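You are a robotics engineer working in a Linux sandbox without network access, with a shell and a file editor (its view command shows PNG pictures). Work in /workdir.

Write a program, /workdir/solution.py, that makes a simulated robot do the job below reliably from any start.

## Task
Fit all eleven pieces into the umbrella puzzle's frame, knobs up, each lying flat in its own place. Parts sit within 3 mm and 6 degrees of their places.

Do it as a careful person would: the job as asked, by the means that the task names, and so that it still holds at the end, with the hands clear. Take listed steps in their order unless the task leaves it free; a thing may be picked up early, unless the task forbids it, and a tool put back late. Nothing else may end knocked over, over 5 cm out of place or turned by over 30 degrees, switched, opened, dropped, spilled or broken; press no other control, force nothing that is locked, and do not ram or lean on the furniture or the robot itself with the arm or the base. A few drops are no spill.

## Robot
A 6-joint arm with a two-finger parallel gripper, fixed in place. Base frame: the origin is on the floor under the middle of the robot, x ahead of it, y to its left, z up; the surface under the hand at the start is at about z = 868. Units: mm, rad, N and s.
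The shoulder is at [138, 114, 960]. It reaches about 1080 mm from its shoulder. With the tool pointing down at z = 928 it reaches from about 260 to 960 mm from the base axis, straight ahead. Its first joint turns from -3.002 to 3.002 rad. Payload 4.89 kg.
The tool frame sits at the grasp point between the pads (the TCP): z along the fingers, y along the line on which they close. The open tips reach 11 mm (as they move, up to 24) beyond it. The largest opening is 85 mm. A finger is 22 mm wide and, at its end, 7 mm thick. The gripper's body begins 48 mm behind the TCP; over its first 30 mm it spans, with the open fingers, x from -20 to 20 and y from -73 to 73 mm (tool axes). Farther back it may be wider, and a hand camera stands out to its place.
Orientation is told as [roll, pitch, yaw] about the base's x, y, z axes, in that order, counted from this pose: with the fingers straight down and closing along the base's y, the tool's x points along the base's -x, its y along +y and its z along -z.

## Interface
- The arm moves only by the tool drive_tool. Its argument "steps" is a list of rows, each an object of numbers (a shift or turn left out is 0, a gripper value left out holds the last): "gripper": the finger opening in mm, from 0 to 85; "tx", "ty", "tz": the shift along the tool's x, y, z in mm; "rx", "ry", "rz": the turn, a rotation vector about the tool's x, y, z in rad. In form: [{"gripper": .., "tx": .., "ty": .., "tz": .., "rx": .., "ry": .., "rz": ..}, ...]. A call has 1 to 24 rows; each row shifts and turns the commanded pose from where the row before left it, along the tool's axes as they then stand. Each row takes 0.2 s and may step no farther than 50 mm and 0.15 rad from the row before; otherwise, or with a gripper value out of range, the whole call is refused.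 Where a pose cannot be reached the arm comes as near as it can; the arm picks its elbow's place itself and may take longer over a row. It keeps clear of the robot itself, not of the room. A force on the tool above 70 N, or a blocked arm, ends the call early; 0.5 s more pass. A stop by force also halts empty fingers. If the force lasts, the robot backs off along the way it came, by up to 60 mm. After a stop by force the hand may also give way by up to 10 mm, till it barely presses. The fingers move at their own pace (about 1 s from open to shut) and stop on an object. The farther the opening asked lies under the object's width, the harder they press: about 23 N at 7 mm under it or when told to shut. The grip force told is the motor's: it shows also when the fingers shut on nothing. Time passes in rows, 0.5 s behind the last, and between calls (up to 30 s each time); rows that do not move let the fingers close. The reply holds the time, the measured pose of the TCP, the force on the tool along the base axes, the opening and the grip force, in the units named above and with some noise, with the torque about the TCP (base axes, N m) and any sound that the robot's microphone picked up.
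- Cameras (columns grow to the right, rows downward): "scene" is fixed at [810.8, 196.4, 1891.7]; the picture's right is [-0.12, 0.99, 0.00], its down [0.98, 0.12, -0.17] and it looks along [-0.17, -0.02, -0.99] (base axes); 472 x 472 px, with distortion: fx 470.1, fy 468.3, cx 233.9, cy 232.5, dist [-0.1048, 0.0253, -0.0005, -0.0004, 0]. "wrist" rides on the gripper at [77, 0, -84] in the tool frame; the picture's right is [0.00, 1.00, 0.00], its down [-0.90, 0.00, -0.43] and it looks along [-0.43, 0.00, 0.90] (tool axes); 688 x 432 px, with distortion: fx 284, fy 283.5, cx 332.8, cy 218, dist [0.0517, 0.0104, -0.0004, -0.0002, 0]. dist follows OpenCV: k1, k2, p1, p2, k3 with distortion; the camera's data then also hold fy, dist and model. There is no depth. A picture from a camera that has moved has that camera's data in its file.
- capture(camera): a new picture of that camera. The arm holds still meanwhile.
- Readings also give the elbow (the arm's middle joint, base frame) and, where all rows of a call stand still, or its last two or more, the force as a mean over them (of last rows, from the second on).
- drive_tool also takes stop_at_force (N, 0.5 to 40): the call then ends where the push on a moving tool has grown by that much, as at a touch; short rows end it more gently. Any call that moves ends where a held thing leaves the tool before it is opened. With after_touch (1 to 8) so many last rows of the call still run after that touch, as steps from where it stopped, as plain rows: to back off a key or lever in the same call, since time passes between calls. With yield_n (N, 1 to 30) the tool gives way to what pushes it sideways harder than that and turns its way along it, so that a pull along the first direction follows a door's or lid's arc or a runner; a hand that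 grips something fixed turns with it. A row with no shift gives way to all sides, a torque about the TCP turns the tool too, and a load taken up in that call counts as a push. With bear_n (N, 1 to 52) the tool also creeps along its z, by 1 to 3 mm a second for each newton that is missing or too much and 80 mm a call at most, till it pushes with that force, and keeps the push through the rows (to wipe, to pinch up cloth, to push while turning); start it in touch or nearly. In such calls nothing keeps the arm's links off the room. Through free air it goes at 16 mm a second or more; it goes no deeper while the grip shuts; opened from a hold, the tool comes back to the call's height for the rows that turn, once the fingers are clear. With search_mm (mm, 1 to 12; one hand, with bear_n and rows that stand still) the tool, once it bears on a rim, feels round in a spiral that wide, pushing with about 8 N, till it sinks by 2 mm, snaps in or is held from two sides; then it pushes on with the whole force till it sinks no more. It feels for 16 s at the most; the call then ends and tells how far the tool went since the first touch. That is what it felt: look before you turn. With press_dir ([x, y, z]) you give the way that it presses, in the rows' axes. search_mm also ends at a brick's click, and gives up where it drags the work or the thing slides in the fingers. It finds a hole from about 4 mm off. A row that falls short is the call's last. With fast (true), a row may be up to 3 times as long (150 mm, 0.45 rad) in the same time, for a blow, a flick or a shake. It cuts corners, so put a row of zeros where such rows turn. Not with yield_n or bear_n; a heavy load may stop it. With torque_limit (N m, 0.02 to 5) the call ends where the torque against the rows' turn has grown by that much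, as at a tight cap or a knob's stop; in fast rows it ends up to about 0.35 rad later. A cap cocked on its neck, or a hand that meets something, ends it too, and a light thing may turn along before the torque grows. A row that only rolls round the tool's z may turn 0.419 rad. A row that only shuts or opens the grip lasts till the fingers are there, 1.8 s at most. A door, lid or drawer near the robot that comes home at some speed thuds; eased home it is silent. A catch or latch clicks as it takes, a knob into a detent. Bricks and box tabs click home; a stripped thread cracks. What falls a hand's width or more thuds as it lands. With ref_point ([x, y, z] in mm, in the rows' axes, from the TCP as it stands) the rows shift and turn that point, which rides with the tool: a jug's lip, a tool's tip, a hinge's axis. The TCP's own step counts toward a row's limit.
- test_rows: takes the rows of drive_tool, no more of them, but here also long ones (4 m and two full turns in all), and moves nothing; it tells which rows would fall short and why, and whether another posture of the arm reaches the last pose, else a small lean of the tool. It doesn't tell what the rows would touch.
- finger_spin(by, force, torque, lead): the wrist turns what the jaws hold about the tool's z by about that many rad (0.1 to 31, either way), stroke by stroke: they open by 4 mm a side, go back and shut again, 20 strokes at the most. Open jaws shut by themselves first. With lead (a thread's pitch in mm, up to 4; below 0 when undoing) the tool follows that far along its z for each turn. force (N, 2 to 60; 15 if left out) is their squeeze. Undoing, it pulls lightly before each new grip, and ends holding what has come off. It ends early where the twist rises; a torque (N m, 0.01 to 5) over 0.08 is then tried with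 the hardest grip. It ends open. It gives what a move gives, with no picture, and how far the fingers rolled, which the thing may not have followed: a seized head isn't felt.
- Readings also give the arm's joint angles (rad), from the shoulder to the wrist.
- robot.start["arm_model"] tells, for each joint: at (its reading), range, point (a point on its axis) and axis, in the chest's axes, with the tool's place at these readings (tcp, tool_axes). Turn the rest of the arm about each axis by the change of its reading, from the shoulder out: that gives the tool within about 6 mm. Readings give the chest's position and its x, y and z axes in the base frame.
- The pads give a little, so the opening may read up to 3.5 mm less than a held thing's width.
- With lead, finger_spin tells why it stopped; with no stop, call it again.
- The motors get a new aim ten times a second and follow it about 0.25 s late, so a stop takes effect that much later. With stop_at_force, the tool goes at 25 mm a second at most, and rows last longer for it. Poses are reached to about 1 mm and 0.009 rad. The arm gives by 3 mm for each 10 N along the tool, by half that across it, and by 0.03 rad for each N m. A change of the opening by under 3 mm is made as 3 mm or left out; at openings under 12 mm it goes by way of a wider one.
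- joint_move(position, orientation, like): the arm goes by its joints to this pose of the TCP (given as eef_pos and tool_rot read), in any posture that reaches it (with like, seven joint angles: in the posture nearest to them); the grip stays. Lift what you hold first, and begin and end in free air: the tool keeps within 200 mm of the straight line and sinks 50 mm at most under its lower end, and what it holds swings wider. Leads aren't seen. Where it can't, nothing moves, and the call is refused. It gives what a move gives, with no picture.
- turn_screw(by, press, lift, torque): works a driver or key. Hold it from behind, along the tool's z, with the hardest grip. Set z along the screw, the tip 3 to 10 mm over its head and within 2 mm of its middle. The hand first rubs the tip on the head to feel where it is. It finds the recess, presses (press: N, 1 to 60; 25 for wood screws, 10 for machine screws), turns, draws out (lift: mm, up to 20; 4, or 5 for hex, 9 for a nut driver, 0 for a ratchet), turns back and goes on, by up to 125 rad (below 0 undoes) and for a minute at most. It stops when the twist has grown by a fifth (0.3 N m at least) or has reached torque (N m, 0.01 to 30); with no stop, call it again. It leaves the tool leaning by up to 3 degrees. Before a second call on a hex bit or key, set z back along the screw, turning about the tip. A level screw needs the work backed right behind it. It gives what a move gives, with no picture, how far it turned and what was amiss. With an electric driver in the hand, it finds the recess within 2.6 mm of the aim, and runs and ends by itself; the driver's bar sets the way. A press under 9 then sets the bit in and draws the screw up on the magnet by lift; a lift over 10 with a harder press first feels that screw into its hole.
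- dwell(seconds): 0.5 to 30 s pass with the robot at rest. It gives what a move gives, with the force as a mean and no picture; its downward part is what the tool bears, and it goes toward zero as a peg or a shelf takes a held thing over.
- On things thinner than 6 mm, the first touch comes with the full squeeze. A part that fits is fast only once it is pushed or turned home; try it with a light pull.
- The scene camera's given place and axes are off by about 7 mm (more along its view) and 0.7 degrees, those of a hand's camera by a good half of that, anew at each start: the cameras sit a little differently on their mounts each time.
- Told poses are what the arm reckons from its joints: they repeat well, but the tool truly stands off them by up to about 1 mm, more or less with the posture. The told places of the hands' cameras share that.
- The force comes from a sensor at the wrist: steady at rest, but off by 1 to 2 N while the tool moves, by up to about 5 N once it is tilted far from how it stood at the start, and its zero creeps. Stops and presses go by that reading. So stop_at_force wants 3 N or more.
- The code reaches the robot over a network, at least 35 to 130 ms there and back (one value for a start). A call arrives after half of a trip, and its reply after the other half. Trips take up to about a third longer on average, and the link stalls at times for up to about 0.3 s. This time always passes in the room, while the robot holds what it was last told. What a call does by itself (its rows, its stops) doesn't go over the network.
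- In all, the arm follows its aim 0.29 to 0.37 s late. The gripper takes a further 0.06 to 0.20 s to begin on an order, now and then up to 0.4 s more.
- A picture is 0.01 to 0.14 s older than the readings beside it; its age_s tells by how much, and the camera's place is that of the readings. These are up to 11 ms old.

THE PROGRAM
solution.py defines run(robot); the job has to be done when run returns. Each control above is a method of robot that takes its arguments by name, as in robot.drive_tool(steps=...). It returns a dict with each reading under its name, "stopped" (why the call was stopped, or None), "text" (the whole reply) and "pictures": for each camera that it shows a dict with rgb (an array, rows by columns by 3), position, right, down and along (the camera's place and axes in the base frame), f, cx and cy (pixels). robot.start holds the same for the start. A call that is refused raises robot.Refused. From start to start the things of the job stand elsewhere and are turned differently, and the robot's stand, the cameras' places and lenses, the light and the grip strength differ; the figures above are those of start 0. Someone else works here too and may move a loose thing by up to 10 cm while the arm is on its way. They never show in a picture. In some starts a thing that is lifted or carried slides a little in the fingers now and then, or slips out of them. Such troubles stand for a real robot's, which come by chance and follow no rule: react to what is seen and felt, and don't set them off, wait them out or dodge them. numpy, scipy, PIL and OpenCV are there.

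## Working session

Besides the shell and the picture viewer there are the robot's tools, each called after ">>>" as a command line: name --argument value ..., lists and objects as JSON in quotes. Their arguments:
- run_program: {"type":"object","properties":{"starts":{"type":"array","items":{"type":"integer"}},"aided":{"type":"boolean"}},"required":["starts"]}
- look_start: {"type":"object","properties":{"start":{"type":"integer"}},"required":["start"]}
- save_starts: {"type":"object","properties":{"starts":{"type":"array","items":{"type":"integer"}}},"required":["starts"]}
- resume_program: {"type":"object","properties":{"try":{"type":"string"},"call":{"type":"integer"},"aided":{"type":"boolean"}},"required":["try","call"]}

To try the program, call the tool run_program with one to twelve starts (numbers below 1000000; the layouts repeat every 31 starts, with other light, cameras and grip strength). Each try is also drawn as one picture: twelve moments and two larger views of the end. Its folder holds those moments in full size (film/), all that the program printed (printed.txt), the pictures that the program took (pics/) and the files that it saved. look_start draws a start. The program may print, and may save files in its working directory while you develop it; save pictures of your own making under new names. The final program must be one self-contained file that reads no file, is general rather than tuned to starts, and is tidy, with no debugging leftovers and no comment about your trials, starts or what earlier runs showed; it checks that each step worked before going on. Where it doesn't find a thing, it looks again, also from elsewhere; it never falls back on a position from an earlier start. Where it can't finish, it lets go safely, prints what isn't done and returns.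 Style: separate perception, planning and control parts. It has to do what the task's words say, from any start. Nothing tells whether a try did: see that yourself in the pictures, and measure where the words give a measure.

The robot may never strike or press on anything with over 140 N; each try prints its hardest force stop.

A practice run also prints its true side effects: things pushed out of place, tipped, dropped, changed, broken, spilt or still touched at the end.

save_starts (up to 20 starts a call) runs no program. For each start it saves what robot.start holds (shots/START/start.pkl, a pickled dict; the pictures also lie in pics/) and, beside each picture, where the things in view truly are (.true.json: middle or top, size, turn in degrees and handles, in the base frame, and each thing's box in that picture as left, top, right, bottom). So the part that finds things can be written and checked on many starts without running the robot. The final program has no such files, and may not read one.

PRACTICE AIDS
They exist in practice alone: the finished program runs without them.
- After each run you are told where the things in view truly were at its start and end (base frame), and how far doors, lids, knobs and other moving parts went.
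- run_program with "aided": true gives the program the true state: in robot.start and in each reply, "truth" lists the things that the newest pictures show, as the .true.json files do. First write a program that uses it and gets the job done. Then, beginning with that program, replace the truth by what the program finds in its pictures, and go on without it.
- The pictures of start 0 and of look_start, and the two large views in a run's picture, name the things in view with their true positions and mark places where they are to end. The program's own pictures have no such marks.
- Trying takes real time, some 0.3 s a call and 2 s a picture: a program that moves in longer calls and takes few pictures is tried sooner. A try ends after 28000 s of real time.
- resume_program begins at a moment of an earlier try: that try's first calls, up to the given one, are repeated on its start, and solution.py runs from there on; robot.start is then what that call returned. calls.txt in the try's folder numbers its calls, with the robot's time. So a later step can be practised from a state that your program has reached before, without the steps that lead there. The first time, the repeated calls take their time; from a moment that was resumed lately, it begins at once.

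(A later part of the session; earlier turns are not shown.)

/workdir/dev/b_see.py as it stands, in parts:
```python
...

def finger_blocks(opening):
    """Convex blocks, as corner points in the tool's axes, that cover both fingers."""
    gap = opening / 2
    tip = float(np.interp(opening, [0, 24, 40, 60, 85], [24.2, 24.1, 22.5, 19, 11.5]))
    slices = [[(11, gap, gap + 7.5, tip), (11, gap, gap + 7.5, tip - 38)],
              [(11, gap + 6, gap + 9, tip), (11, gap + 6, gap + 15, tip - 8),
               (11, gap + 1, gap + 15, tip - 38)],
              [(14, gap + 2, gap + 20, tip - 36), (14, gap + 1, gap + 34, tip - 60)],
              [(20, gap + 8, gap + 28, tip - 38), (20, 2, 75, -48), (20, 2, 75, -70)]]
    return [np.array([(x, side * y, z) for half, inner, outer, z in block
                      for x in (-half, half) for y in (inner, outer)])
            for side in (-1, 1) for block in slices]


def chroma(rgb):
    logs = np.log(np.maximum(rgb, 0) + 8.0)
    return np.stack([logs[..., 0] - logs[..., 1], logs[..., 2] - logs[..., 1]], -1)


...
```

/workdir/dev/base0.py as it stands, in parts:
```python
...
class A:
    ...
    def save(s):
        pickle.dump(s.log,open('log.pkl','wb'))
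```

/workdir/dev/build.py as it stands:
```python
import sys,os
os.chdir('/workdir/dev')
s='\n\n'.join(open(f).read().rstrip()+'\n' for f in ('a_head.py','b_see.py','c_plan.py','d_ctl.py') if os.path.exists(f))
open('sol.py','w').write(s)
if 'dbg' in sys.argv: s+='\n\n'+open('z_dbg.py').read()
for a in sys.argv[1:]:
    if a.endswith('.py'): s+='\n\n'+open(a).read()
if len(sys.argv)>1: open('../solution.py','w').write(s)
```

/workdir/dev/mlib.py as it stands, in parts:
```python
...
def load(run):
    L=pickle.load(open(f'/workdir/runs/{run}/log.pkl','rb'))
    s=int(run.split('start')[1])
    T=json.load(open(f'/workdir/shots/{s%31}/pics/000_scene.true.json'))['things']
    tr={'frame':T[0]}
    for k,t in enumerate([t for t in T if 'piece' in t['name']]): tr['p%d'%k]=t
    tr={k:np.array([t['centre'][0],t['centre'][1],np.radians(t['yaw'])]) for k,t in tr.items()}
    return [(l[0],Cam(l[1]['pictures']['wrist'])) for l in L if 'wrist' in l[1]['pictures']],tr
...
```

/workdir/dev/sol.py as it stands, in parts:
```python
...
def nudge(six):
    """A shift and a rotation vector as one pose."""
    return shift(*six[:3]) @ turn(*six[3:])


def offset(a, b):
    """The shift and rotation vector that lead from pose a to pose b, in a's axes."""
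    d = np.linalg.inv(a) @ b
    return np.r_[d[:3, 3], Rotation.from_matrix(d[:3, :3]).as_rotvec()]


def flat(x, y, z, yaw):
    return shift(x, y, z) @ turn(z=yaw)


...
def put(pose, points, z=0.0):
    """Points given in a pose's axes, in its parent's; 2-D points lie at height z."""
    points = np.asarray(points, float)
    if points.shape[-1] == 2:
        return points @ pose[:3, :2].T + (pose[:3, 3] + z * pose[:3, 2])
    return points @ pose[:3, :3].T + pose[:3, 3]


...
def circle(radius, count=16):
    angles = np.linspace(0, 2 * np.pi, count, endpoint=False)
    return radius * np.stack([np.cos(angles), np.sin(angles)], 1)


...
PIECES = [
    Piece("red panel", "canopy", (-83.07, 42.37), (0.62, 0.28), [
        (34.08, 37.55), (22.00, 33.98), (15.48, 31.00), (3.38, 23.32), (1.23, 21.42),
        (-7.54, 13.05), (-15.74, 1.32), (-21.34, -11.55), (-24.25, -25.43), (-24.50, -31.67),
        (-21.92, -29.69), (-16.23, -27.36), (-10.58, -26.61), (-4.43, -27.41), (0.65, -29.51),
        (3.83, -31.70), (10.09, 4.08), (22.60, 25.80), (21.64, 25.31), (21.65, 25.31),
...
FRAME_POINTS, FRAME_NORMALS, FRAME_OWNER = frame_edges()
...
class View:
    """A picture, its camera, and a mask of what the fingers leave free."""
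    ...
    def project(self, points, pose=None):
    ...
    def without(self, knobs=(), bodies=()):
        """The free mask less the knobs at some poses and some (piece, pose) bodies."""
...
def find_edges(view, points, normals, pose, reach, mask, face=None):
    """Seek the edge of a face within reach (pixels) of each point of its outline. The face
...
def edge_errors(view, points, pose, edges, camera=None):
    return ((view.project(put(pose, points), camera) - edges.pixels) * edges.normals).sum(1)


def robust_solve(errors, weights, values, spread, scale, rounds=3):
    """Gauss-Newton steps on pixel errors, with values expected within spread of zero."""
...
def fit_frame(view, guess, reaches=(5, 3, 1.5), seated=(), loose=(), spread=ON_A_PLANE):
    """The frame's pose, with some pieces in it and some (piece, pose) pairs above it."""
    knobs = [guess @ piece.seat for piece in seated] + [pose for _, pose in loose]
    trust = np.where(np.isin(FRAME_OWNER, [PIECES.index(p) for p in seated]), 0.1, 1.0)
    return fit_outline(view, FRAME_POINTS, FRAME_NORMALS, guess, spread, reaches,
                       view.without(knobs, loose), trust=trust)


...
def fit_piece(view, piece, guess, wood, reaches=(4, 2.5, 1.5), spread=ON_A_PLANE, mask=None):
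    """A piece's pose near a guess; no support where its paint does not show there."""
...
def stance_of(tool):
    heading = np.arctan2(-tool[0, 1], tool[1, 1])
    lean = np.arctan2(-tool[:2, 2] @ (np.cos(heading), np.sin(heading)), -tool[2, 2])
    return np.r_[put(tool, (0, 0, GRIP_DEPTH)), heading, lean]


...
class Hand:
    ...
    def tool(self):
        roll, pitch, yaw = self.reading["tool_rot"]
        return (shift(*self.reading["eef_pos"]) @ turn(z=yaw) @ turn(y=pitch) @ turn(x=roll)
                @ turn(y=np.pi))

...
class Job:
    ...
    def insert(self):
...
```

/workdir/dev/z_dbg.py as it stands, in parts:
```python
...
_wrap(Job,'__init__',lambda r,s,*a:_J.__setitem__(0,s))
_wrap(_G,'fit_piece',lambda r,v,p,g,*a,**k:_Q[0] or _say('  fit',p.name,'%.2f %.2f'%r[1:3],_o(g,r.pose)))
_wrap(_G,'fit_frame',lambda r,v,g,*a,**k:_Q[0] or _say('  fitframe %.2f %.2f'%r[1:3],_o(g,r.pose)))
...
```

```bash
cd /workdir/runs/008_start6 && ls && ls pics | head -30 && head -120 trace.txt
```

```text
calls.txt
film
film.png
log.pkl
pics
printed.txt
solution.py
trace.txt
000_scene.json
000_scene.png
000_wrist.json
000_wrist.png
005_wrist.json
005_wrist.png
009_wrist.json
009_wrist.png
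012_wrist.json
012_wrist.png
016_wrist.json
016_wrist.png
019_wrist.json
019_wrist.png
021_wrist.json
021_wrist.png
024_wrist.json
024_wrist.png
026_wrist.json
026_wrist.png
029_wrist.json
029_wrist.png
032_wrist.json
032_wrist.png
034_wrist.json
034_wrist.png
037_wrist.json
037_wrist.png
039_wrist.json
039_wrist.png
  2   findframe 1.00 1.00 (726.0 72.8 886.9 y-89.7 t0.3)
  2 WALL (1049.9 77.0 868.0 y0.7 t0.0) 0.50
  9   findframe 1.00 1.00 (722.3 73.8 883.8 y-90.0 t0.2)
  9 BOX (710.3 717.8 868.0 y0.0 t0.0) 0.15
 12   fitframe 0.99 0.89 [-5.72 0.75 1.84 0.25 0.26 0.05]
 14   fitframe 0.99 0.78 [-9.24 -2.94 -0.86 -0.15 0.31 -0.06]
 16   fitframe 0.99 0.92 [-5.11 -7.33 -2.22 -0.26 -0.15 -0.03]
 18   fitframe 0.99 0.88 [-0.56 -5.25 0.71 0.01 -0.17 -0.01]
 20   fitframe 0.99 0.87 [-1.38 0.28 -0.24 0.28 0.03 -0.01]
 20 CAL 5 [-1.68 3.24 0.82 -0.29 -0.00 0.73] (719.2 78.4 882.5 y-90.7 t0.0) 0.27
 20 WALL (1043.2 82.5 867.5 y0.7 t0.0) 0.50
 20 BOX (711.2 714.4 867.5 y0.0 t0.0) 0.15
 22   find orange panel 0.60 0.97 (485.7 563.4 873.5 y-144.9 t0.0)
 22   find purple panel 0.95 0.42 (708.9 266.7 873.5 y-90.9 t0.0)
 22   find white cloud 1.00 0.92 (533.2 127.1 873.7 y133.3 t0.2)
 22   find medium raindrop 0.95 0.85 (514.5 218.1 873.5 y65.6 t0.0)
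 22   find small raindrop 0.53 0.78 (515.7 221.7 873.5 y145.3 t0.0)
 24   find red panel 0.96 0.93 (670.3 -112.1 873.4 y-63.0 t0.0)
 24   find green panel 0.98 0.96 (512.9 30.9 873.3 y158.9 t0.0)
 24   find purple panel 0.95 0.54 (712.0 266.5 873.5 y-90.6 t0.0)
 24   find large raindrop 0.98 0.88 (562.0 -158.5 873.5 y-153.2 t0.0)
 24   find small raindrop 0.87 0.57 (599.9 -87.9 873.5 y-163.9 t0.0)
 26   find yellow panel 0.97 0.21 (778.6 -146.2 873.5 y53.6 t0.0)
 26   find grey cloud 0.97 0.85 (677.7 -211.1 873.4 y-155.7 t0.0)
 28   find yellow panel 0.99 0.97 (778.4 -143.9 873.6 y52.9 t0.0)
 28   find handle 1.00 0.19 (914.2 -16.6 873.5 y-152.9 t0.0)
 30   find handle 1.00 0.93 (924.1 -16.2 873.7 y-128.0 t0.2)
 32   find orange panel 1.00 0.94 (903.7 166.6 873.6 y-3.6 t0.0)
 32 PICK red panel [0.87 0.42 0.30] t 81.5
 34   fit red panel 0.95 1.00 [1.28 1.85 -0.05 -0.01 0.01 0.29]
 37   fit red panel 0.90 0.58 [0.95 -0.81 -0.01 -0.01 0.01 0.57]
 37   hold [-6.17 -1.25 28.93] w 11.5
 40   fit red panel 0.77 0.56 [0.44 0.21 -0.13 -0.03 0.02 -0.26]
 40   fitframe 0.98 0.45 [-0.07 -1.66 -0.05 -0.00 0.09 -0.05]
 42   fit red panel 0.84 0.57 [-0.17 0.18 -0.06 -0.04 0.03 0.09]
 42   fitframe 0.98 0.39 [-0.11 -0.01 0.02 -0.04 -0.02 0.01]
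 42   seat [-0.03 -0.02 0.00 0.00 0.00 0.04] play 0.50
 47   lined [-0.17 -0.14 -0.17 0.01 -0.04 0.17]
 48   FEEL True [-0.00 0.34 3.73 0.01 -0.04 0.22] [0.0, -1.6, 0.3]
 50   fit red panel 0.66 0.58 [-0.07 -0.95 -0.02 -0.06 0.02 1.03]
 50 SETBACK it has shifted in the fingers
 51   FEEL True [-0.51 -0.23 3.74 -0.11 -0.00 0.24] [-0.2, -1.5, 0.8]
 53 PICK orange panel [2.62 0.42 0.35] t 117.6
 57   fit orange panel 1.00 0.53 [-0.49 0.37 0.00 -0.00 0.00 -0.08]
 60   fit orange panel 0.99 0.46 [0.14 0.23 -0.01 -0.00 -0.00 0.01]
 60   hold [-5.12 -0.27 28.43] w 12.0
 63   fit orange panel 0.89 0.50 [0.93 -0.37 -0.03 -0.02 0.02 -0.27]
 63   fitframe 0.98 0.66 [0.11 1.27 -0.16 0.08 0.07 0.04]
 65   fit orange panel 0.89 0.50 [0.16 -0.30 -0.07 -0.03 -0.01 0.22]
 65   fitframe 0.97 0.55 [0.18 -0.06 -0.46 0.08 0.02 -0.01]
 65   seat [-0.05 -0.05 0.00 0.00 0.00 0.07] play 0.43
 73   lined [-0.15 0.02 -0.51 -0.16 -0.06 -0.18]
 74   FEEL True [-0.71 0.27 0.59 -0.16 -0.06 -0.10] [-0.8, -1.0, 0.6]
 77   fitframe 0.98 0.66 [0.01 -0.00 -0.50 0.07 0.04 0.01]
 77   fit orange panel 0.95 0.42 [-0.10 -0.71 0.00 0.00 -0.00 0.56]
 77 PICK yellow panel [-0.26 0.42 0.39] t 159.4
 80   fit yellow panel 1.00 0.59 [-0.12 -0.02 0.03 -0.00 -0.01 0.00]
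 83   fit yellow panel 1.00 0.49 [-0.50 -0.59 -0.00 -0.01 0.01 -0.03]
 83   hold [-5.16 -0.70 29.59] w 11.5
 86   fit yellow panel 0.70 0.42 [1.17 -0.81 -0.05 -0.03 0.04 -0.54]
 86   fitframe 0.99 0.41 [-0.46 -0.69 -0.09 -0.03 0.21 -0.01]
 88   fit yellow panel 0.95 0.41 [-0.19 -0.23 0.01 -0.01 -0.01 0.70]
 88   fitframe 0.98 0.39 [-0.08 0.00 -0.05 -0.02 0.16 -0.02]
 88   seat [-0.17 0.01 0.00 0.00 0.00 0.08] play 0.46
 94   lined [-0.14 0.02 0.21 -0.07 -0.28 -0.05]
 95   FEEL True [-0.51 -0.17 0.41 -0.07 -0.28 0.04] [0.2, 0.8, 0.9]
 98   fitframe 0.99 0.40 [0.13 0.27 0.07 -0.06 0.20 0.03]
 98   fit yellow panel 0.97 0.44 [0.20 -0.41 -0.00 0.00 0.00 -0.29]
 98 PICK green panel [-2.88 0.35 0.42] t 196.0
101   fit green panel 0.99 0.62 [-1.32 1.16 -0.12 0.01 -0.02 0.06]
104   fit green panel 0.94 0.49 [-0.17 0.95 -0.01 0.01 0.00 -0.16]
104   hold [-4.62 -0.96 29.86] w 11.5
107   fit green panel 0.89 0.46 [-0.55 -0.82 -0.01 -0.04 -0.03 0.07]
107   fitframe 1.00 0.56 [0.02 1.50 -0.12 0.04 0.06 -0.03]
109   fit green panel 0.95 0.41 [0.00 -0.27 -0.01 -0.02 -0.03 -0.09]
109   fitframe 1.00 0.49 [-0.14 -0.12 -0.11 0.03 0.09 0.04]
109   seat [-0.13 -0.01 0.00 0.00 0.00 0.07] play 0.44
121   lined [0.14 0.29 -0.17 -0.02 0.06 0.03]
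122   FEEL True [-0.45 -0.52 -0.06 -0.00 0.00 0.05] [-0.2, 0.5, 0.8]
125   fitframe 0.99 0.56 [-0.05 0.21 -0.20 0.05 0.08 -0.03]
125   fit green panel 0.83 0.52 [-0.20 0.24 -0.00 0.00 -0.00 0.26]
125 PICK purple panel [0.35 0.42 0.40] t 241.6
129   fit purple panel 0.98 0.68 [-1.34 -2.52 0.03 0.00 0.01 0.07]
132   fit purple panel 0.89 0.53 [0.41 -1.26 0.01 -0.00 0.02 -0.10]
132   hold [-5.71 -1.33 29.52] w 11.5
135   fit purple panel 0.89 0.52 [0.38 -0.02 -0.20 -0.06 -0.03 0.11]
135   fitframe 0.98 0.61 [0.57 -1.33 0.07 0.02 0.04 -0.05]
137   fit purple panel 0.94 0.53 [-0.23 -0.15 -0.05 -0.02 -0.02 0.00]
137   fitframe 0.97 0.54 [0.10 -0.09 0.05 -0.00 0.03 0.02]
137   seat [-0.10 -0.02 0.00 0.00 0.00 0.04] play 0.46
143   lined [0.17 0.13 -0.36 -0.09 0.12 0.06]
144   FEEL True [0.07 0.22 -0.36 -0.09 0.12 0.11] [0.7, 0.2, 0.9]
147   fitframe 0.98 0.64 [-0.11 0.16 0.09 -0.02 0.04 -0.01]
147   fit purple panel 0.94 0.56 [0.14 0.37 0.00 0.00 0.00 0.49]
147 PICK handle [-0.17 0.42 0.28] t 280.1
150   fit handle 0.97 0.69 [0.60 -1.78 0.16 -0.01 0.02 0.15]
153   fit handle 0.96 0.62 [-0.03 -1.38 0.04 -0.06 0.03 -0.49]
153   hold [-5.94 -1.37 28.33] w 11.5
156   fit handle 0.86 0.63 [-0.54 -0.07 -0.16 -0.02 -0.05 0.24]
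156   fitframe 0.99 0.41 [0.37 -0.91 0.20 -0.03 0.09 0.03]
158   fit handle 0.98 0.62 [0.13 0.12 -0.22 -0.02 -0.07 0.09]
158   fitframe 0.98 0.38 [0.04 0.28 0.17 -0.02 0.07 0.00]
158   seat [-0.00 0.00 0.00 0.00 0.00 -0.00] play 0.57
161   lined [0.00 0.08 0.46 -0.00 -0.06 0.21]
162   FEEL True [-0.10 0.39 -0.24 -0.00 -0.06 0.09] [0.2, 0.9, 1.0]
165   fitframe 0.99 0.48 [0.03 -0.01 0.19 -0.03 0.05 -0.01]
165   fit handle 0.88 0.67 [-0.70 0.17 0.00 -0.00 0.00 -0.21]
165 PICK white cloud [2.79 0.42 0.35] t 310.7
168   fit white cloud 1.00 0.59 [-2.63 -0.05 0.23 0.00 0.02 -0.11]
171   fit white cloud 1.00 0.54 [0.22 1.47 0.04 0.02 0.01 -1.95]
171   hold [-5.52 -1.46 29.29] w 11.5
174   fit white cloud 0.97 0.56 [-0.07 -1.41 -0.04 -0.05 -0.05 -0.01]
174   fitframe 1.00 0.36 [0.62 2.16 0.16 0.10 -0.00 -0.03]
176   fit white cloud 1.00 0.56 [0.21 0.17 0.03 0.01 0.00 -0.03]
176   fitframe 0.99 0.33 [0.07 -0.11 0.03 0.11 0.05 -0.04]
176   seat [-0.03 -0.00 0.00 0.00 0.00 -0.01] play 0.52
190   lined [-0.09 -0.48 0.11 -0.06 0.08 0.05]
191   FEEL True [-0.17 -0.60 5.83 -0.10 -0.03 0.04] [-0.3, -1.0, 0.7]
193   fit white cloud 1.00 0.57 [0.15 -0.32 0.03 -0.00 -0.01 -0.21]
193   fitframe 0.99 0.33 [0.12 -0.23 0.07 0.11 0.02 0.02]
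```

```bash
cd /workdir && ls shots/6 shots/6/pics; cat shots/6/pics/*scene.true.json | head -c 2500; cat dev/t2.py
```

```text
shots/6:
pics
start.pkl

shots/6/pics:
000_scene.json
000_scene.png
000_scene.true.json
000_wrist.json
000_wrist.png
000_wrist.true.json
{"time_s": 0.0, "things": [{"name": "puzzle frame", "centre": [719.0, 79.0, 875.0], "size": [240.0, 190.0, 15.0], "yaw": -90.0, "tilt": 0, "foot_top_z": [868.0, 883.0], "box": [163, 217, 317, 375]}, {"name": "canopy piece", "centre": [678.0, -114.0, 880.0], "size": [60.0, 69.0, 25.0], "yaw": -62.0, "tilt": 0, "foot_top_z": [868.0, 893.0], "box": [183, 189, 227, 211]}, {"name": "canopy piece", "centre": [902.0, 169.0, 880.0], "size": [37.0, 63.0, 25.0], "yaw": -3.0, "tilt": 0, "foot_top_z": [868.0, 893.0], "box": [162, 368, 184, 409]}, {"name": "canopy piece", "centre": [777.0, -142.0, 880.0], "size": [31.0, 57.0, 25.0], "yaw": 54.0, "tilt": 0, "foot_top_z": [868.0, 893.0], "box": [138, 205, 170, 222]}, {"name": "canopy piece", "centre": [511.0, 29.0, 880.0], "size": [37.0, 63.0, 25.0], "yaw": 159.0, "tilt": 0, "foot_top_z": [868.0, 893.0], "box": [304, 205, 329, 236]}, {"name": "canopy piece", "centre": [713.0, 274.0, 880.0], "size": [60.0, 69.0, 25.0], "yaw": -90.0, "tilt": 0, "foot_top_z": [868.0, 893.0], "box": [289, 358, 315, 409]}, {"name": "handle piece", "centre": [936.0, -3.0, 880.0], "size": [50.0, 88.0, 25.0], "yaw": -127.0, "tilt": 0, "foot_top_z": [868.0, 893.0], "box": [91, 300, 138, 331]}, {"name": "cloud piece", "centre": [534.0, 122.0, 880.0], "size": [58.0, 52.0, 25.0], "yaw": 134.0, "tilt": 0, "foot_top_z": [868.0, 893.0], "box": [317, 252, 348, 280]}, {"name": "cloud piece", "centre": [678.0, -212.0, 880.0], "size": [49.0, 47.0, 25.0], "yaw": -155.0, "tilt": 0, "foot_top_z": [868.0, 893.0],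 "box": [166, 157, 195, 178]}, {"name": "large raindrop piece", "centre": [568.0, -162.0, 880.0], "size": [33.0, 54.0, 25.0], "yaw": -152.0, "tilt": 0, "foot_top_z": [868.0, 893.0], "box": [230, 148, 253, 169]}, {"name": "medium raindrop piece", "centre": [516.0, 214.0, 880.0], "size": [39.0, 27.0, 25.0], "yaw": 66.0, "tilt": 0, "foot_top_z": [868.0, 893.0], "box": [363, 288, 377, 309]}, {"name": "small raindrop piece", "centre": [604.0, -89.0, 880.0], "size": [21.0, 32.0, 25.0], "yaw": -166.0, "tilt": 0, "foot_top_z": [868.0, 893.0], "box": [241, 186, 251, 202]}, {"name": "first bench drawer", "centre": [656.0, 62.0, 695.0], "handles": [[460.0, 230.0, 757.0], [460.0, -140.0, 757.0]], "moves": "slides", "axis": [-1.0, 0.0, 0.0], "now": 0.0, "shut_open": [0.0, 360.0]}]}from sol import *
import pickle,json,time
np.set_printoptions(suppress=True,linewidth=200)
W=pickle.load(open('worlds.pkl','rb'))
def truth(T):
    F=flat(*T[0]['centre'][:2],883,np.radians(T[0]['yaw']))
    return F,[flat(*t['centre'][:2],874,np.radians(t['yaw']))@shift(*-(p.outline.min(0)+p.outline.max(0))/2) for p,t in zip(PIECES,[t for t in T if 'piece' in t['name']])]
for p in PIECES:
    s,g=best_seat(p,{}); print(p.name,offset(p.seat,s).round(3),round(g,2))
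for s in range(40):
    d=pickle.load(open(f'../shots/{s}/start.pkl','rb'))
    F,P=truth(json.load(open(f'../shots/{s}/pics/000_scene.true.json'))['things'])
    v=View(d['pictures']['scene']); wood=table_chroma([v],F); ch=Chart(v,F[:2,3],600,874,3.0)
    rk=''
    for p,q in zip(PIECES,P):
        c=[apart(g,q)<35 for g in sightings(ch,874,p,wood,5,True)]
        rk+=str(c.index(True)) if any(c) else 'X'
    pl=Planner(Arm(d),W[s][2]); pl.box=W[s][2]@flat(-272,-560,0,np.pi/2)
    out=[];done=[];t=time.time()
    for p in work_order(F,pl.arm.foot) if s<31 else []:
        g,b=pl.transfer(p,P[PIECES.index(p)],F@p.seat,[F@q.seat for q in done]); done.append(p)
        out.append('%.1f/%.1f'%(g.cost,b))
    print(s,rk,' '.join(out),'%.0fs'%(time.time()-t))
```

```bash
cd /workdir/dev && cat > rp.py <<'EOF'
from sol import *
import pickle,glob,json
from PIL import Image
np.set_printoptions(suppress=True,linewidth=200,precision=2)
PN={p.name:p for p in PIECES}
class Run:
    def __init__(s,n):
        s.d=glob.glob('/workdir/runs/%03d_*'%n)[0]
        s.start,s.log=pickle.load(open(s.d+'/log.pkl','rb'))
        s.files=sorted(f for f in glob.glob(s.d+'/pics/*.png') if '/000_' not in f)
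        s.caps=[i for i,l in enumerate(s.log) if l[0]=='capture']
    def view(s,i,mount=None):
        """i = number shown in trace (count of calls incl. this capture)"""
        k=max(j for j,c in enumerate(s.caps) if c<i); n,kw,r,st=s.log[s.caps[k]]
        cam=kw['camera']; p=dict(r['pictures'][cam]); p['rgb']=np.array(Image.open(s.files[k]).convert('RGB'))
        v=View(p) if cam=='scene' else View(p,st['mount'] if mount is None else mount,st['tool'],st['opening'])
        v.rgb=p['rgb']; v.st=st; return v
def draw(v,items,Z=4,box=None,mask=None):
    pts=[v.project(P) for P,c in items]
    if box is None:
        a=pts[0].min(0)-15;b=pts[0].max(0)+15
        box=np.clip(np.r_[a,b],0,[v.rgb.shape[1],v.rgb.shape[0]]*2).astype(int)
    x0,y0,x1,y1=box
    im=cv2.resize(v.rgb[y0:y1,x0:x1],None,fx=Z,fy=Z,interpolation=cv2.INTER_CUBIC)
    m=cv2.resize((v.free if mask is None else mask)[y0:y1,x0:x1],None,fx=Z,fy=Z,interpolation=cv2.INTER_NEAREST)
    im[cv2.morphologyEx(m,cv2.MORPH_GRADIENT,np.ones((2,2)))>0]=(255,0,255)
    for q,(P,c) in zip(pts,items):
        for x,y in (q-(x0,y0)+.5)*Z-.5: cv2.circle(im,(int(round(x)),int(round(y))),1 if Z>2 else 0,c,-1)
    return im
def mosaic(ims,cols,f='/tmp/m.png'):
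    h=max(i.shape[0] for i in ims);w=max(i.shape[1] for i in ims)
    M=np.zeros((h*((len(ims)+cols-1)//cols),w*cols,3),np.uint8)
    for k,i in enumerate(ims): M[k//cols*h:k//cols*h+i.shape[0],k%cols*w:k%cols*w+i.shape[1]]=i
    Image.fromarray(M).save(f)
def o(a,b): return offset(a,b)*[1,1,1,57.3,57.3,57.3]
EOF
cat > u1.py <<'EOF'
from rp import *
R=Run(8); ims=[]
for i in (37,40,42,50,83,86):
    v=R.view(i); p=PN[v.st['held']]; g=v.tool@v.st['hold']
    f=fit_piece(v,p,g,v.st['wood'],(4,3,1.5),(3,3,.3,.01,.01,.1))
    print(i,f.support,f.seen,o(g,f.pose),(np.linalg.inv(v.tool)@f.pose)[:3,3])
    ims.append(draw(v,[(put(f.pose,p.points),(0,255,0))],3,(240,190,440,370),v.without([f.pose])))
mosaic(ims,3)
EOF
python3 u1.py
```

```text
37 0.9223300970873787 0.5819209039548022 [ 0.96 -0.83 -0.01 -0.04  0.04  0.59] [-6.17 -1.26 28.94]
40 0.75 0.5649717514124294 [ 0.45  0.26 -0.27 -0.16  0.12 -0.21] [-6.73 -1.41 28.98]
42 0.8627450980392157 0.576271186440678 [-0.18  0.21 -0.14 -0.25  0.18  0.14] [-6.73 -1.18 28.97]
50 0.693069306930693 0.5706214689265536 [ 0.04 -1.19 -0.26 -0.66  0.41  0.49] [-5.99 -2.01 29.51]
83 1.0 0.48951048951048953 [-0.51 -0.61  0.   -0.    0.06 -0.05] [-5.16 -0.73 29.59]
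86 0.8571428571428571 0.3916083916083916 [ 1.11 -1.45 -0.02 -0.03  0.02 -0.83] [-6.5  -1.81 29.02]
```

View /tmp/m.png

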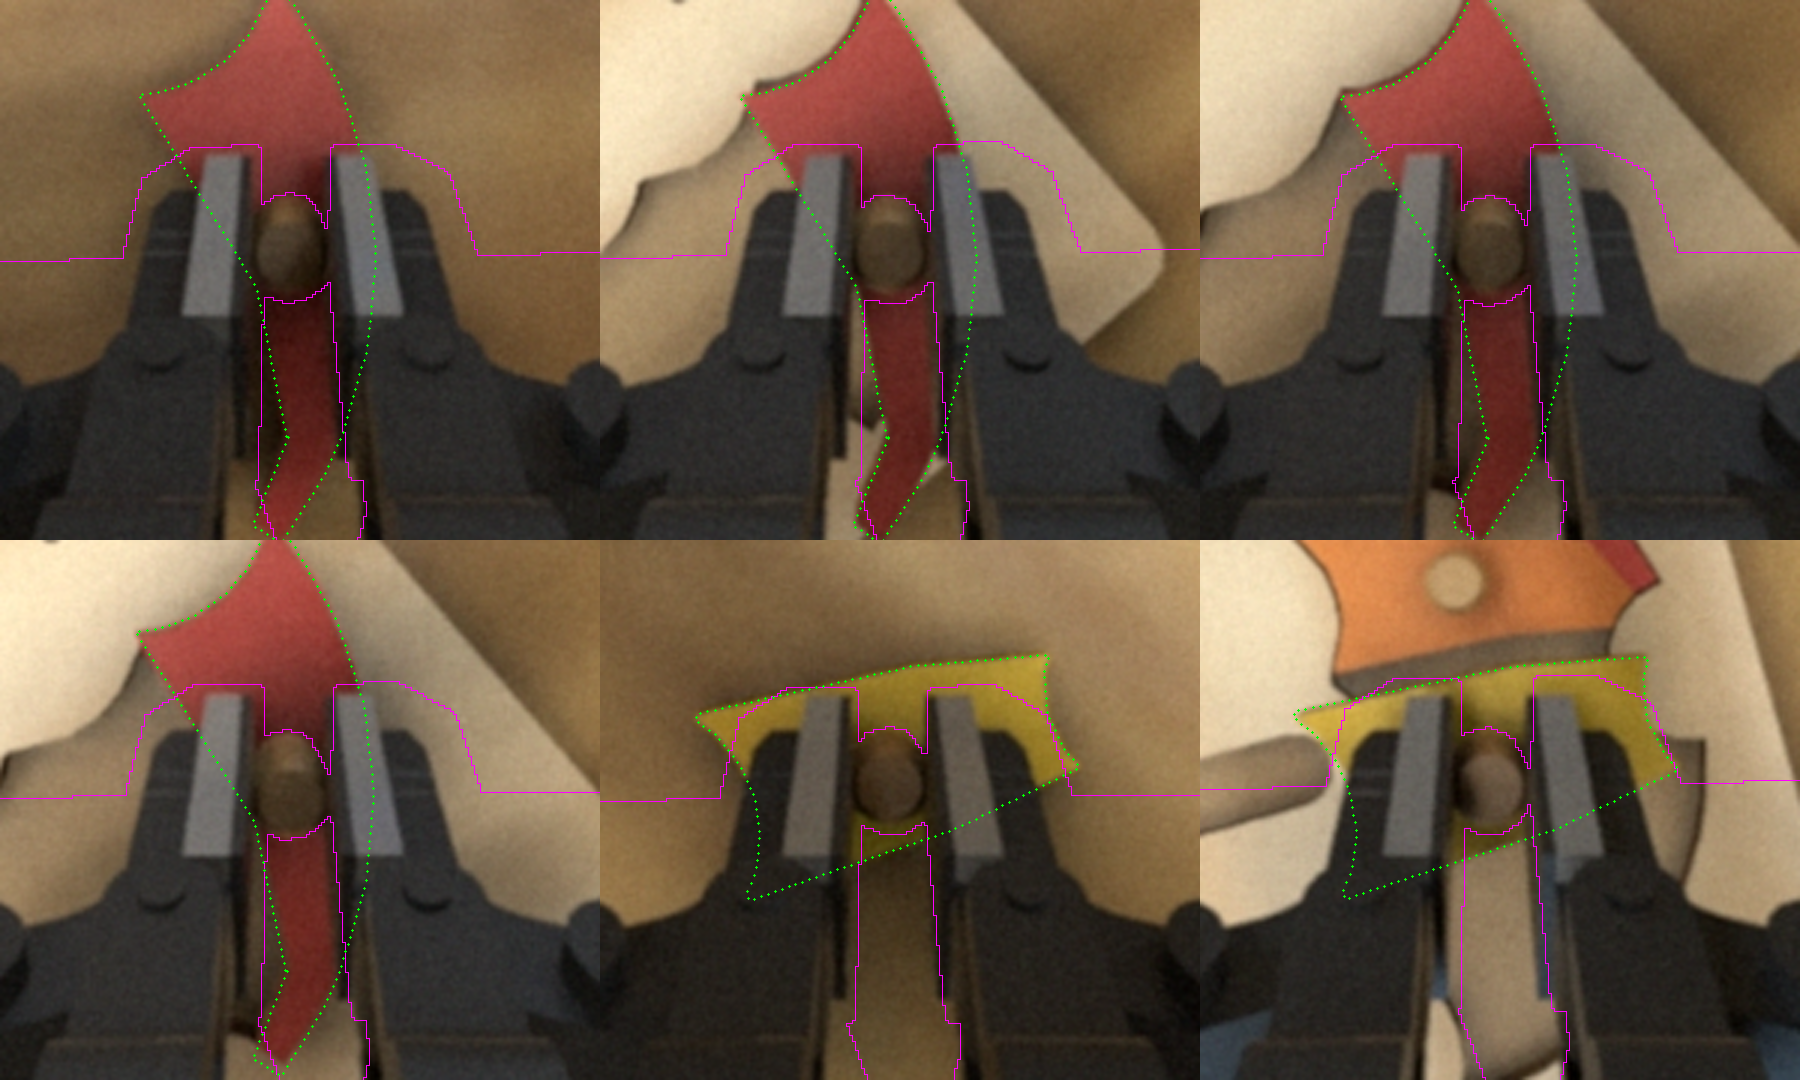

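```bash
cd /workdir/dev && cat > u2.py <<'EOF'
from rp import *
import sys
def cal(views,guesses,frame,sp=0.4,sr=0.0008):
    n=len(views)
    spread=np.r_[4,4,4,.01,.01,.01,30,30,3,.2,np.tile([sp]*3+[sr]*3,n)]
    values=np.zeros(len(spread))
    def errors(v):
        return np.concatenate([edge_errors(view,FRAME_POINTS,frame@flat(*v[6:10]),f,view.told@nudge(own)@nudge(v[:6])) for view,f,own in zip(views,edges,v[10:].reshape(-1,6))])
    edges=[find_edges(v,FRAME_POINTS,FRAME_NORMALS,g,1.5,v.free) for v,g in zip(views,guesses)]
    w=np.concatenate([e.weights*~np.isin(FRAME_OWNER,[PIECES.index(PN[k]) for k in v.st['seated']]) for e,v in zip(edges,views)])
    for s in (100,5,1.5,.7): values=robust_solve(errors,w*8,values,spread,s)
    return nudge(values[:6]),frame@flat(*values[6:10]),np.median(np.abs(errors(values)[w>0])),values[10:].reshape(-1,6)
if __name__=='__main__':
  R=Run(8); F=flat(719,79,883,-np.pi/2)
  V={}
  for c in R.caps:
    v=R.view(c+1)
    if v.st['held']: continue
    f=fit_frame(v,F,(12,6,3,1.5),[PN[k] for k in v.st['seated']],spread=(20,20,6,.02,.02,.2))
    print(c+1,'%.2f %.2f'%f[1:],o(F,f.pose),stance_of(v.tool))
    if f.support>.9 and f.seen>.4: V[c+1]=(v,f.pose)
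  for ks in ([12,14,16,18,20],[9,12,14,16,18,20],[k for k in V if k<=32],list(V)):
    m,f,e,own=cal([V[k][0] for k in ks],[V[k][1] for k in ks],F)
    print(ks,o(np.eye(4),m),o(F,f),e)
  print(own*[1,1,1,57.3,57.3,57.3])
  pickle.dump(m,open('/tmp/m8.pkl','wb'))
EOF
python3 u2.py
```

```text
4 1.00 0.04 [-3.1   6.98  0.35  0.01  0.04  0.04] [ 552.64  303.07 1234.48   -2.36    0.97]
7 0.00 0.00 [0. 0. 0. 0. 0. 0.] [ 593.98 -131.73 1233.48    2.21    0.97]
9 1.00 1.00 [5.25 3.29 0.82 0.21 0.09 0.03] [ 697.01  111.42 1184.83    2.21    0.27]
12 0.99 0.89 [-0.48  4.04  1.84  0.25  0.26  0.08] [655.71  23.91 972.26  -2.5    0.62]
14 0.99 0.78 [-4.    0.35 -0.86 -0.15  0.31 -0.03] [ 727.48   42.91 1000.65   -1.4     0.13]
16 0.99 0.92 [ 0.14 -4.04 -2.22 -0.26 -0.15  0.  ] [ 719.67   74.01 1004.4     0.1    -0.15]
18 0.99 0.88 [ 4.68 -1.96  0.71  0.01 -0.17  0.02] [734.68 149.09 978.07   1.41   0.55]
20 0.99 0.87 [ 3.86  3.57 -0.24  0.28  0.03  0.03] [681.63  99.02 994.83   2.6    0.27]
22 0.99 0.40 [ 1.61 -3.51 -0.8  -0.23 -0.03 -0.71] [ 636.77  357.21 1039.34    0.01    0.28]
24 1.00 0.50 [ 2.32 -0.24 -0.56 -0.03  0.13 -0.64] [ 641.12   77.25 1038.6     0.01    0.27]
26 1.00 0.42 [ 2.83  3.38 -0.27  0.19  0.12 -0.7 ] [ 643.72 -202.79 1040.      0.01    0.27]
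28 1.00 0.44 [ 1.53  3.01  0.21 -0.03  0.15 -0.68] [ 789.73 -200.65 1043.75    0.01    0.13]
30 1.00 0.02 [ 0.03  2.77 -0.01 -0.   -0.   -0.7 ] [ 909.39 -158.83 1043.98    0.01   -0.15]
32 1.00 0.11 [ 0.    0.13 -0.    0.   -0.   -0.67] [ 906.14   80.78 1044.19    0.01   -0.15]
34 1.00 0.30 [ 2.59  1.81 -0.96  0.26 -0.22 -0.7 ] [ 670.63 -112.35  933.78   -0.23    0.42]
57 1.00 0.07 [-2.23  0.03 -0.73  0.04  0.06 -0.66] [903.31 166.97 933.93   2.55   0.41]
77 0.98 0.67 [ 0.71 -0.28 -1.04  0.09  0.05 -0.68] [759.75 137.97 933.19   1.03   0.42]
80 0.98 0.14 [ 1.06  2.9  -0.62 -0.26  0.27 -0.53] [ 778.75 -144.26  932.44    0.67    0.42]
98 0.99 0.40 [ 0.33 -0.66 -0.63 -0.08  0.35 -0.68] [758.23 111.34 933.76  -1.85   0.42]
101 1.00 0.00 [-0.   -0.46 -0.04  0.    0.   -0.51] [513.09  30.84 933.24  -0.11   0.35]
125 0.99 0.56 [ 0.15  0.91 -0.73  0.05  0.08 -0.7 ] [759.62  83.18 933.32   1.82   0.35]
129 1.00 0.02 [ 0.45 -4.08 -0.33  0.01 -0.02 -1.08] [711.59 266.29 933.36  -1.23   0.42]
147 0.98 0.64 [ 0.68 -0.36 -0.45 -0.02  0.05 -0.74] [761.31  59.54 933.38  -1.23   0.42]
150 1.00 0.07 [-1.43  1.5   0.82 -0.19 -0.11 -0.55] [924.4  -16.87 934.26  -2.41   0.42]
165 0.98 0.48 [ 1.1  -0.95 -0.26 -0.1   0.02 -0.71] [677.76 110.39 933.52  -1.76   0.43]
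168 0.99 0.12 [ 3.14 -2.    0.18 -0.09 -0.09 -0.8 ] [532.44 127.17 932.68  -1.16   0.42]
209 0.93 0.39 [ 1.9   1.03 -0.26  0.1   0.03 -0.76] [662.34  40.55 934.08   1.24   0.42]
213 1.00 0.12 [ 2.02  3.44  1.21  0.36  0.33 -1.04] [ 678.88 -211.    934.99   -2.63    0.42]
229 0.89 0.60 [ 1.73  0.21 -0.26  0.09  0.06 -0.7 ] [661.74  -2.09 933.87  -1.5    0.42]
232 0.99 0.14 [ 3.74  1.34  0.89  0.    0.35 -0.73] [ 561.69 -158.43  933.37   -1.36    0.42]
248 0.92 0.71 [ 0.98  0.76 -0.82 -0.   -0.06 -0.75] [764.74  -9.16 933.26  -0.27   0.42]
251 0.94 0.23 [ 1.99 -2.42 -0.46 -0.38 -0.05 -0.76] [515.34 218.27 934.65  -2.43   0.35]
266 0.82 0.26 [ 2.34  1.17  0.03  0.98  0.5  -0.67] [599.87 -88.28 933.39  -1.64   0.22]
289 0.88 0.41 [ 1.75 -1.47 -0.46 -0.11  0.19 -0.74] [687.81 165.59 933.39  -0.33   0.22]
[12, 14, 16, 18, 20] [-1.54  3.29  0.88 -0.27  0.09  0.1 ] [ 0.95  0.09 -0.48  0.    0.   -0.06] 0.18822342671614872
[9, 12, 14, 16, 18, 20] [-1.51  3.3   1.14 -0.26  0.1   0.1 ] [ 0.96  0.18 -0.56  0.    0.   -0.06] 0.16579003815400212
[9, 12, 14, 16, 18, 20, 24, 26, 28] [-1.28  3.35  1.1  -0.26  0.08  0.11] [ 1.14  0.11 -0.58  0.    0.   -0.06] 0.167875403586563
[9, 12, 14, 16, 18, 20, 24, 26, 28, 77, 125, 147, 165, 248] [-1.35  3.38  0.93 -0.26  0.08  0.09] [ 1.04  0.08 -0.52  0.    0.   -0.06] 0.16520277861880145
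[[ 0.3  -0.01  0.99  0.04  0.06  0.02]
 [-0.2  -0.22  0.47 -0.07  0.01  0.03]
 [-0.13  0.17  0.02 -0.06 -0.   -0.03]
 [-0.29 -0.19 -0.26 -0.01 -0.02  0.03]
 [-0.31 -0.11 -0.21  0.07 -0.03 -0.01]
 [ 0.13  0.01 -0.04  0.02  0.06  0.02]
 [-0.06  0.16 -0.07 -0.03 -0.04  0.04]
 [ 0.54  0.11 -0.11  0.05 -0.02 -0.  ]
 [ 0.83  0.03  0.11 -0.01  0.   -0.  ]
 [-0.43  0.01 -0.54  0.04 -0.03  0.01]
 [ 0.1  -0.16 -0.3   0.03  0.03 -0.01]
 [-0.04 -0.07  0.01 -0.04 -0.05 -0.03]
 [-0.15  0.19  0.24 -0.01  0.02 -0.01]
 [-0.29  0.11 -0.31 -0.03  0.   -0.05]]
```

```bash
cd /workdir/dev && cat > u3.py <<'EOF'
from rp import *
R=Run(8); m=pickle.load(open('/tmp/m8.pkl','rb')); ims=[]
def ray(v,px,axis,val):
    # point in tool axes on pixel's ray having coordinate axis==val
    from scipy.optimize import least_squares
    def P(u):
        p=list(u); p.insert(axis,val); return np.array(p)
    return P(least_squares(lambda u:v.project(put(v.tool,P(u)))-px,[1.,1.]).x)
if __name__=='__main__':
  for i in (86,98,20):
    v=R.view(i,m); print(v.opening)
    v.rgb=(255*(v.rgb/255.)**.55).astype(np.uint8)
    ims.append(draw(v,[],5,(210,220,470,432)) if i==86 else None)
  mosaic(ims[:1],1)
EOF
python3 u3.py
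```

```text
11.5
17.7
26.5
```

View /tmp/m.png

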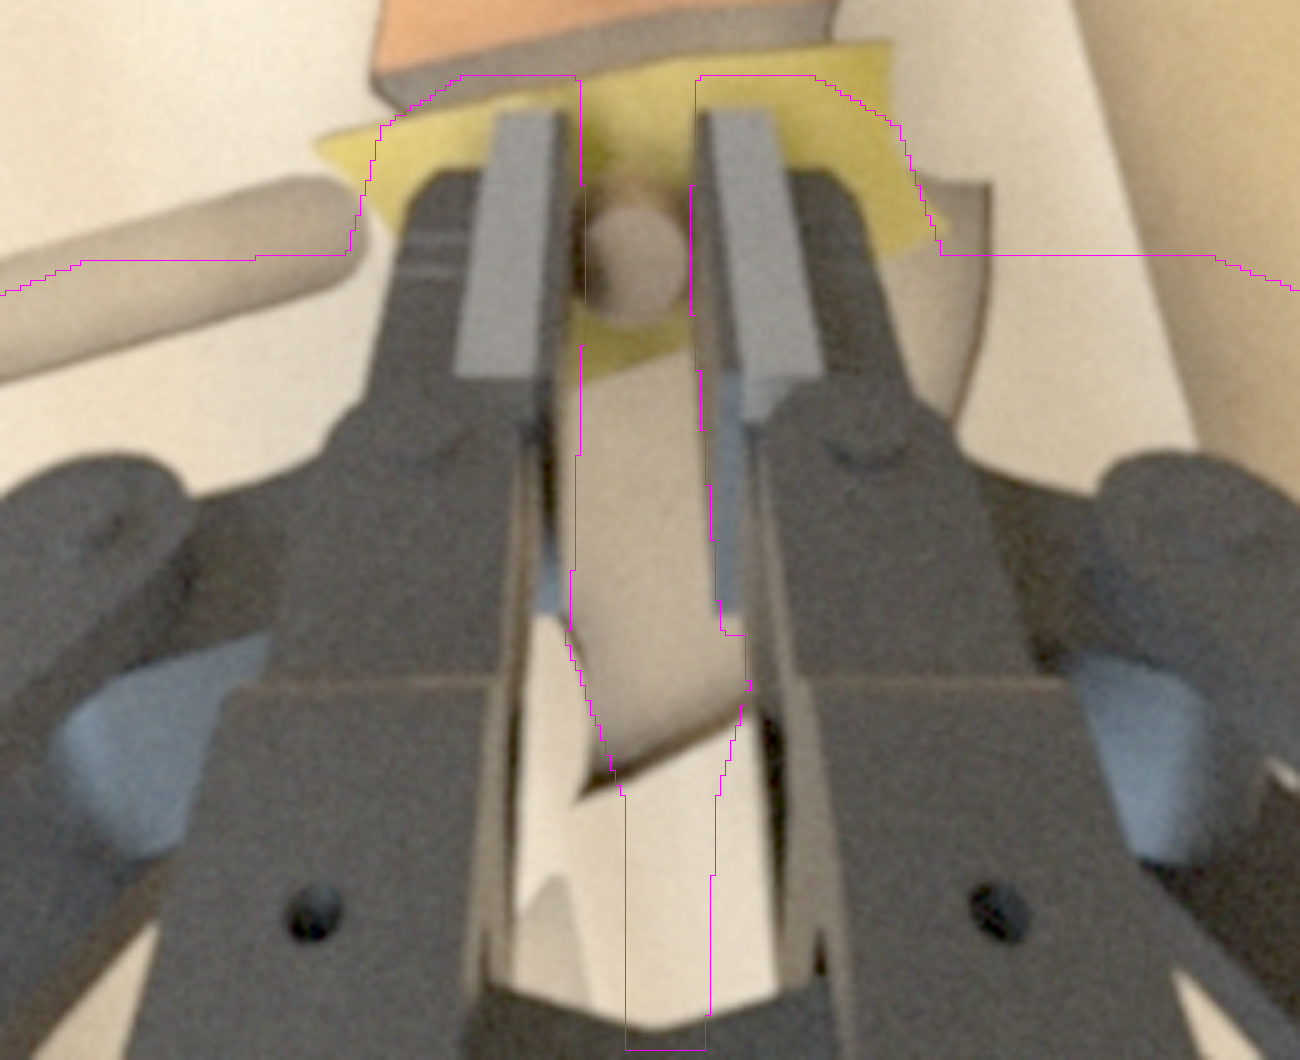

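```bash
cd /workdir/dev && cat > u4.py <<'EOF'
from u3 import *
v=R.view(86,m)
print(offset(v.tool,v.told),offset(v.tool,v.pose))
for x in (11,9,7.5):
  print('x',x)
  for a,b in [((497,113),(773,110)),((556,110),(712,110)),((533,377),(741,375)),((455,375),(824,374)),((445,170),(825,172)),((410,205),(860,205)),((365,395),(915,398)),((322,455),(960,452)),((190,497),(1095,497)),((115,453),(1170,450))]:
    print([ray(v,np.array(q)/5+(209.5,219.5),0,x) for q in (a,b)])
for a,b in [((558,612),(715,612)),((520,620),(750,620)),((512,980),(778,980))]:
    print([ray(v,np.array(q)/5+(209.5,219.5),0,-11) for q in (a,b)])
EOF
python3 u4.py
```

```text
[ 75.96  -0.71 -83.91  -0.35  -0.35   1.54] [ 72.51  -2.07 -84.52  -0.35  -0.35   1.54]
x 11
[array([ 11.  , -12.02,  19.25]), array([11.  , 11.37, 19.64])]
[array([11.  , -7.05, 19.72]), array([11.  ,  6.2 , 19.66])]
[array([ 11.  ,  -7.3 , -13.58]), array([ 11.  ,   5.94, -13.44])]
[array([ 11.  , -12.27, -13.36]), array([ 11.  ,  11.23, -13.35])]
[array([ 11.  , -15.47,  10.47]), array([11.  , 14.48, 10.06])]
[array([ 11.  , -17.6 ,   5.65]), array([11.  , 16.51,  5.5 ])]
[array([ 11.  , -17.7 , -15.14]), array([ 11.  ,  16.59, -15.52])]
[array([ 11.  , -19.42, -20.22]), array([ 11.  ,  18.35, -20.1 ])]
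[array([ 11.  , -26.3 , -23.36]), array([ 11.  ,  25.2 , -23.52])]
[array([ 11.  , -31.65, -19.85]), array([ 11.  ,  30.74, -19.8 ])]
x 9
[array([  9.  , -12.34,  22.62]), array([ 9.  , 11.8 , 23.03])]
[array([ 9.  , -7.21, 23.11]), array([ 9.  ,  6.46, 23.05])]
[array([  9.  ,  -7.47, -11.28]), array([  9.  ,   6.2 , -11.13])]
[array([  9.  , -12.6 , -11.04]), array([  9.  ,  11.67, -11.03])]
[array([  9.  , -15.91,  13.56]), array([ 9.  , 15.01, 13.13])]
[array([  9.  , -18.11,   8.58]), array([ 9.  , 17.11,  8.43])]
[array([  9.  , -18.21, -12.88]), array([  9.  ,  17.19, -13.28])]
[array([  9.  , -19.99, -18.13]), array([  9.  ,  19.01, -18.  ])]
[array([  9.  , -27.09, -21.37]), array([  9.  ,  26.09, -21.54])]
[array([  9.  , -32.61, -17.75]), array([  9.  ,  31.81, -17.7 ])]
x 7.5
[array([  7.5 , -12.58,  25.16]), array([ 7.5 , 12.13, 25.57])]
[array([ 7.5 , -7.33, 25.65]), array([ 7.5 ,  6.67, 25.59])]
[array([ 7.5 , -7.59, -9.55]), array([ 7.5,  6.4, -9.4])]
[array([  7.5 , -12.85,  -9.31]), array([ 7.5 , 11.99, -9.3 ])]
[array([  7.5 , -16.23,  15.88]), array([ 7.5 , 15.42, 15.44])]
[array([  7.5 , -18.49,  10.78]), array([ 7.5 , 17.56, 10.63])]
[array([  7.5 , -18.59, -11.19]), array([  7.5 ,  17.65, -11.6 ])]
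[array([  7.5 , -20.41, -16.56]), array([  7.5 ,  19.51, -16.43])]
[array([  7.5 , -27.68, -19.88]), array([  7.5 ,  26.75, -20.05])]
[array([  7.5 , -33.33, -16.17]), array([  7.5 ,  32.61, -16.12])]
[array([-11.  ,  -6.14, -12.47]), array([-11.  ,   4.94, -12.5 ])]
[array([-11.  ,  -8.78, -13.12]), array([-11.  ,   7.35, -13.17])]
[array([-11.  ,  -7.79, -36.29]), array([-11.  ,   6.78, -36.32])]
```

```bash
cd /workdir/dev && python3 - <<'EOF'
s=open('b_see.py').read()
a=s.index('def finger_blocks'); b=s.index('def chroma')
s=s[:a]+'''def finger_blocks(opening):
    """Convex blocks, as corner points in the tool's axes, that cover the fingers' image."""
    gap = opening / 2
    back = float(np.interp(opening, [12, 24, 40, 60, 85], [0, 0.1, 1.7, 5.2, 12.7]))
    blocks = [[(-0.4, 6.4, 20), (-0.4, 6.4, -14)],          # inner side, outer side, z
              [(2, 9.6, 10.8), (2, 11.8, 6), (1.5, 11.8, -15), (1.5, 14, -20)],
              [(1.5, 30, -19.5), (1, 38, -28), (1, 75 - gap, -48), (-gap, 75 - gap, -49)]]
    return [np.array([(x, side * (gap + y), z - back) for inner, outer, z in block
                      for x in (-11, 11) for y in (inner, outer)])
            for side in (-1, 1) for block in blocks]


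'''+s[b:]
open('b_see.py','w').write(s)
EOF
python3 build.py; cat > u5.py <<'EOF'
from u3 import *
ims=[]
for i in (86,98,20,7):
    v=R.view(i,m); v.rgb=(255*(v.rgb/255.)**.55).astype(np.uint8)
    ims.append(draw(v,[],2,(100,200,580,432)))
mosaic(ims,2)
EOF
python3 u5.py
```

```text
(no output)
```

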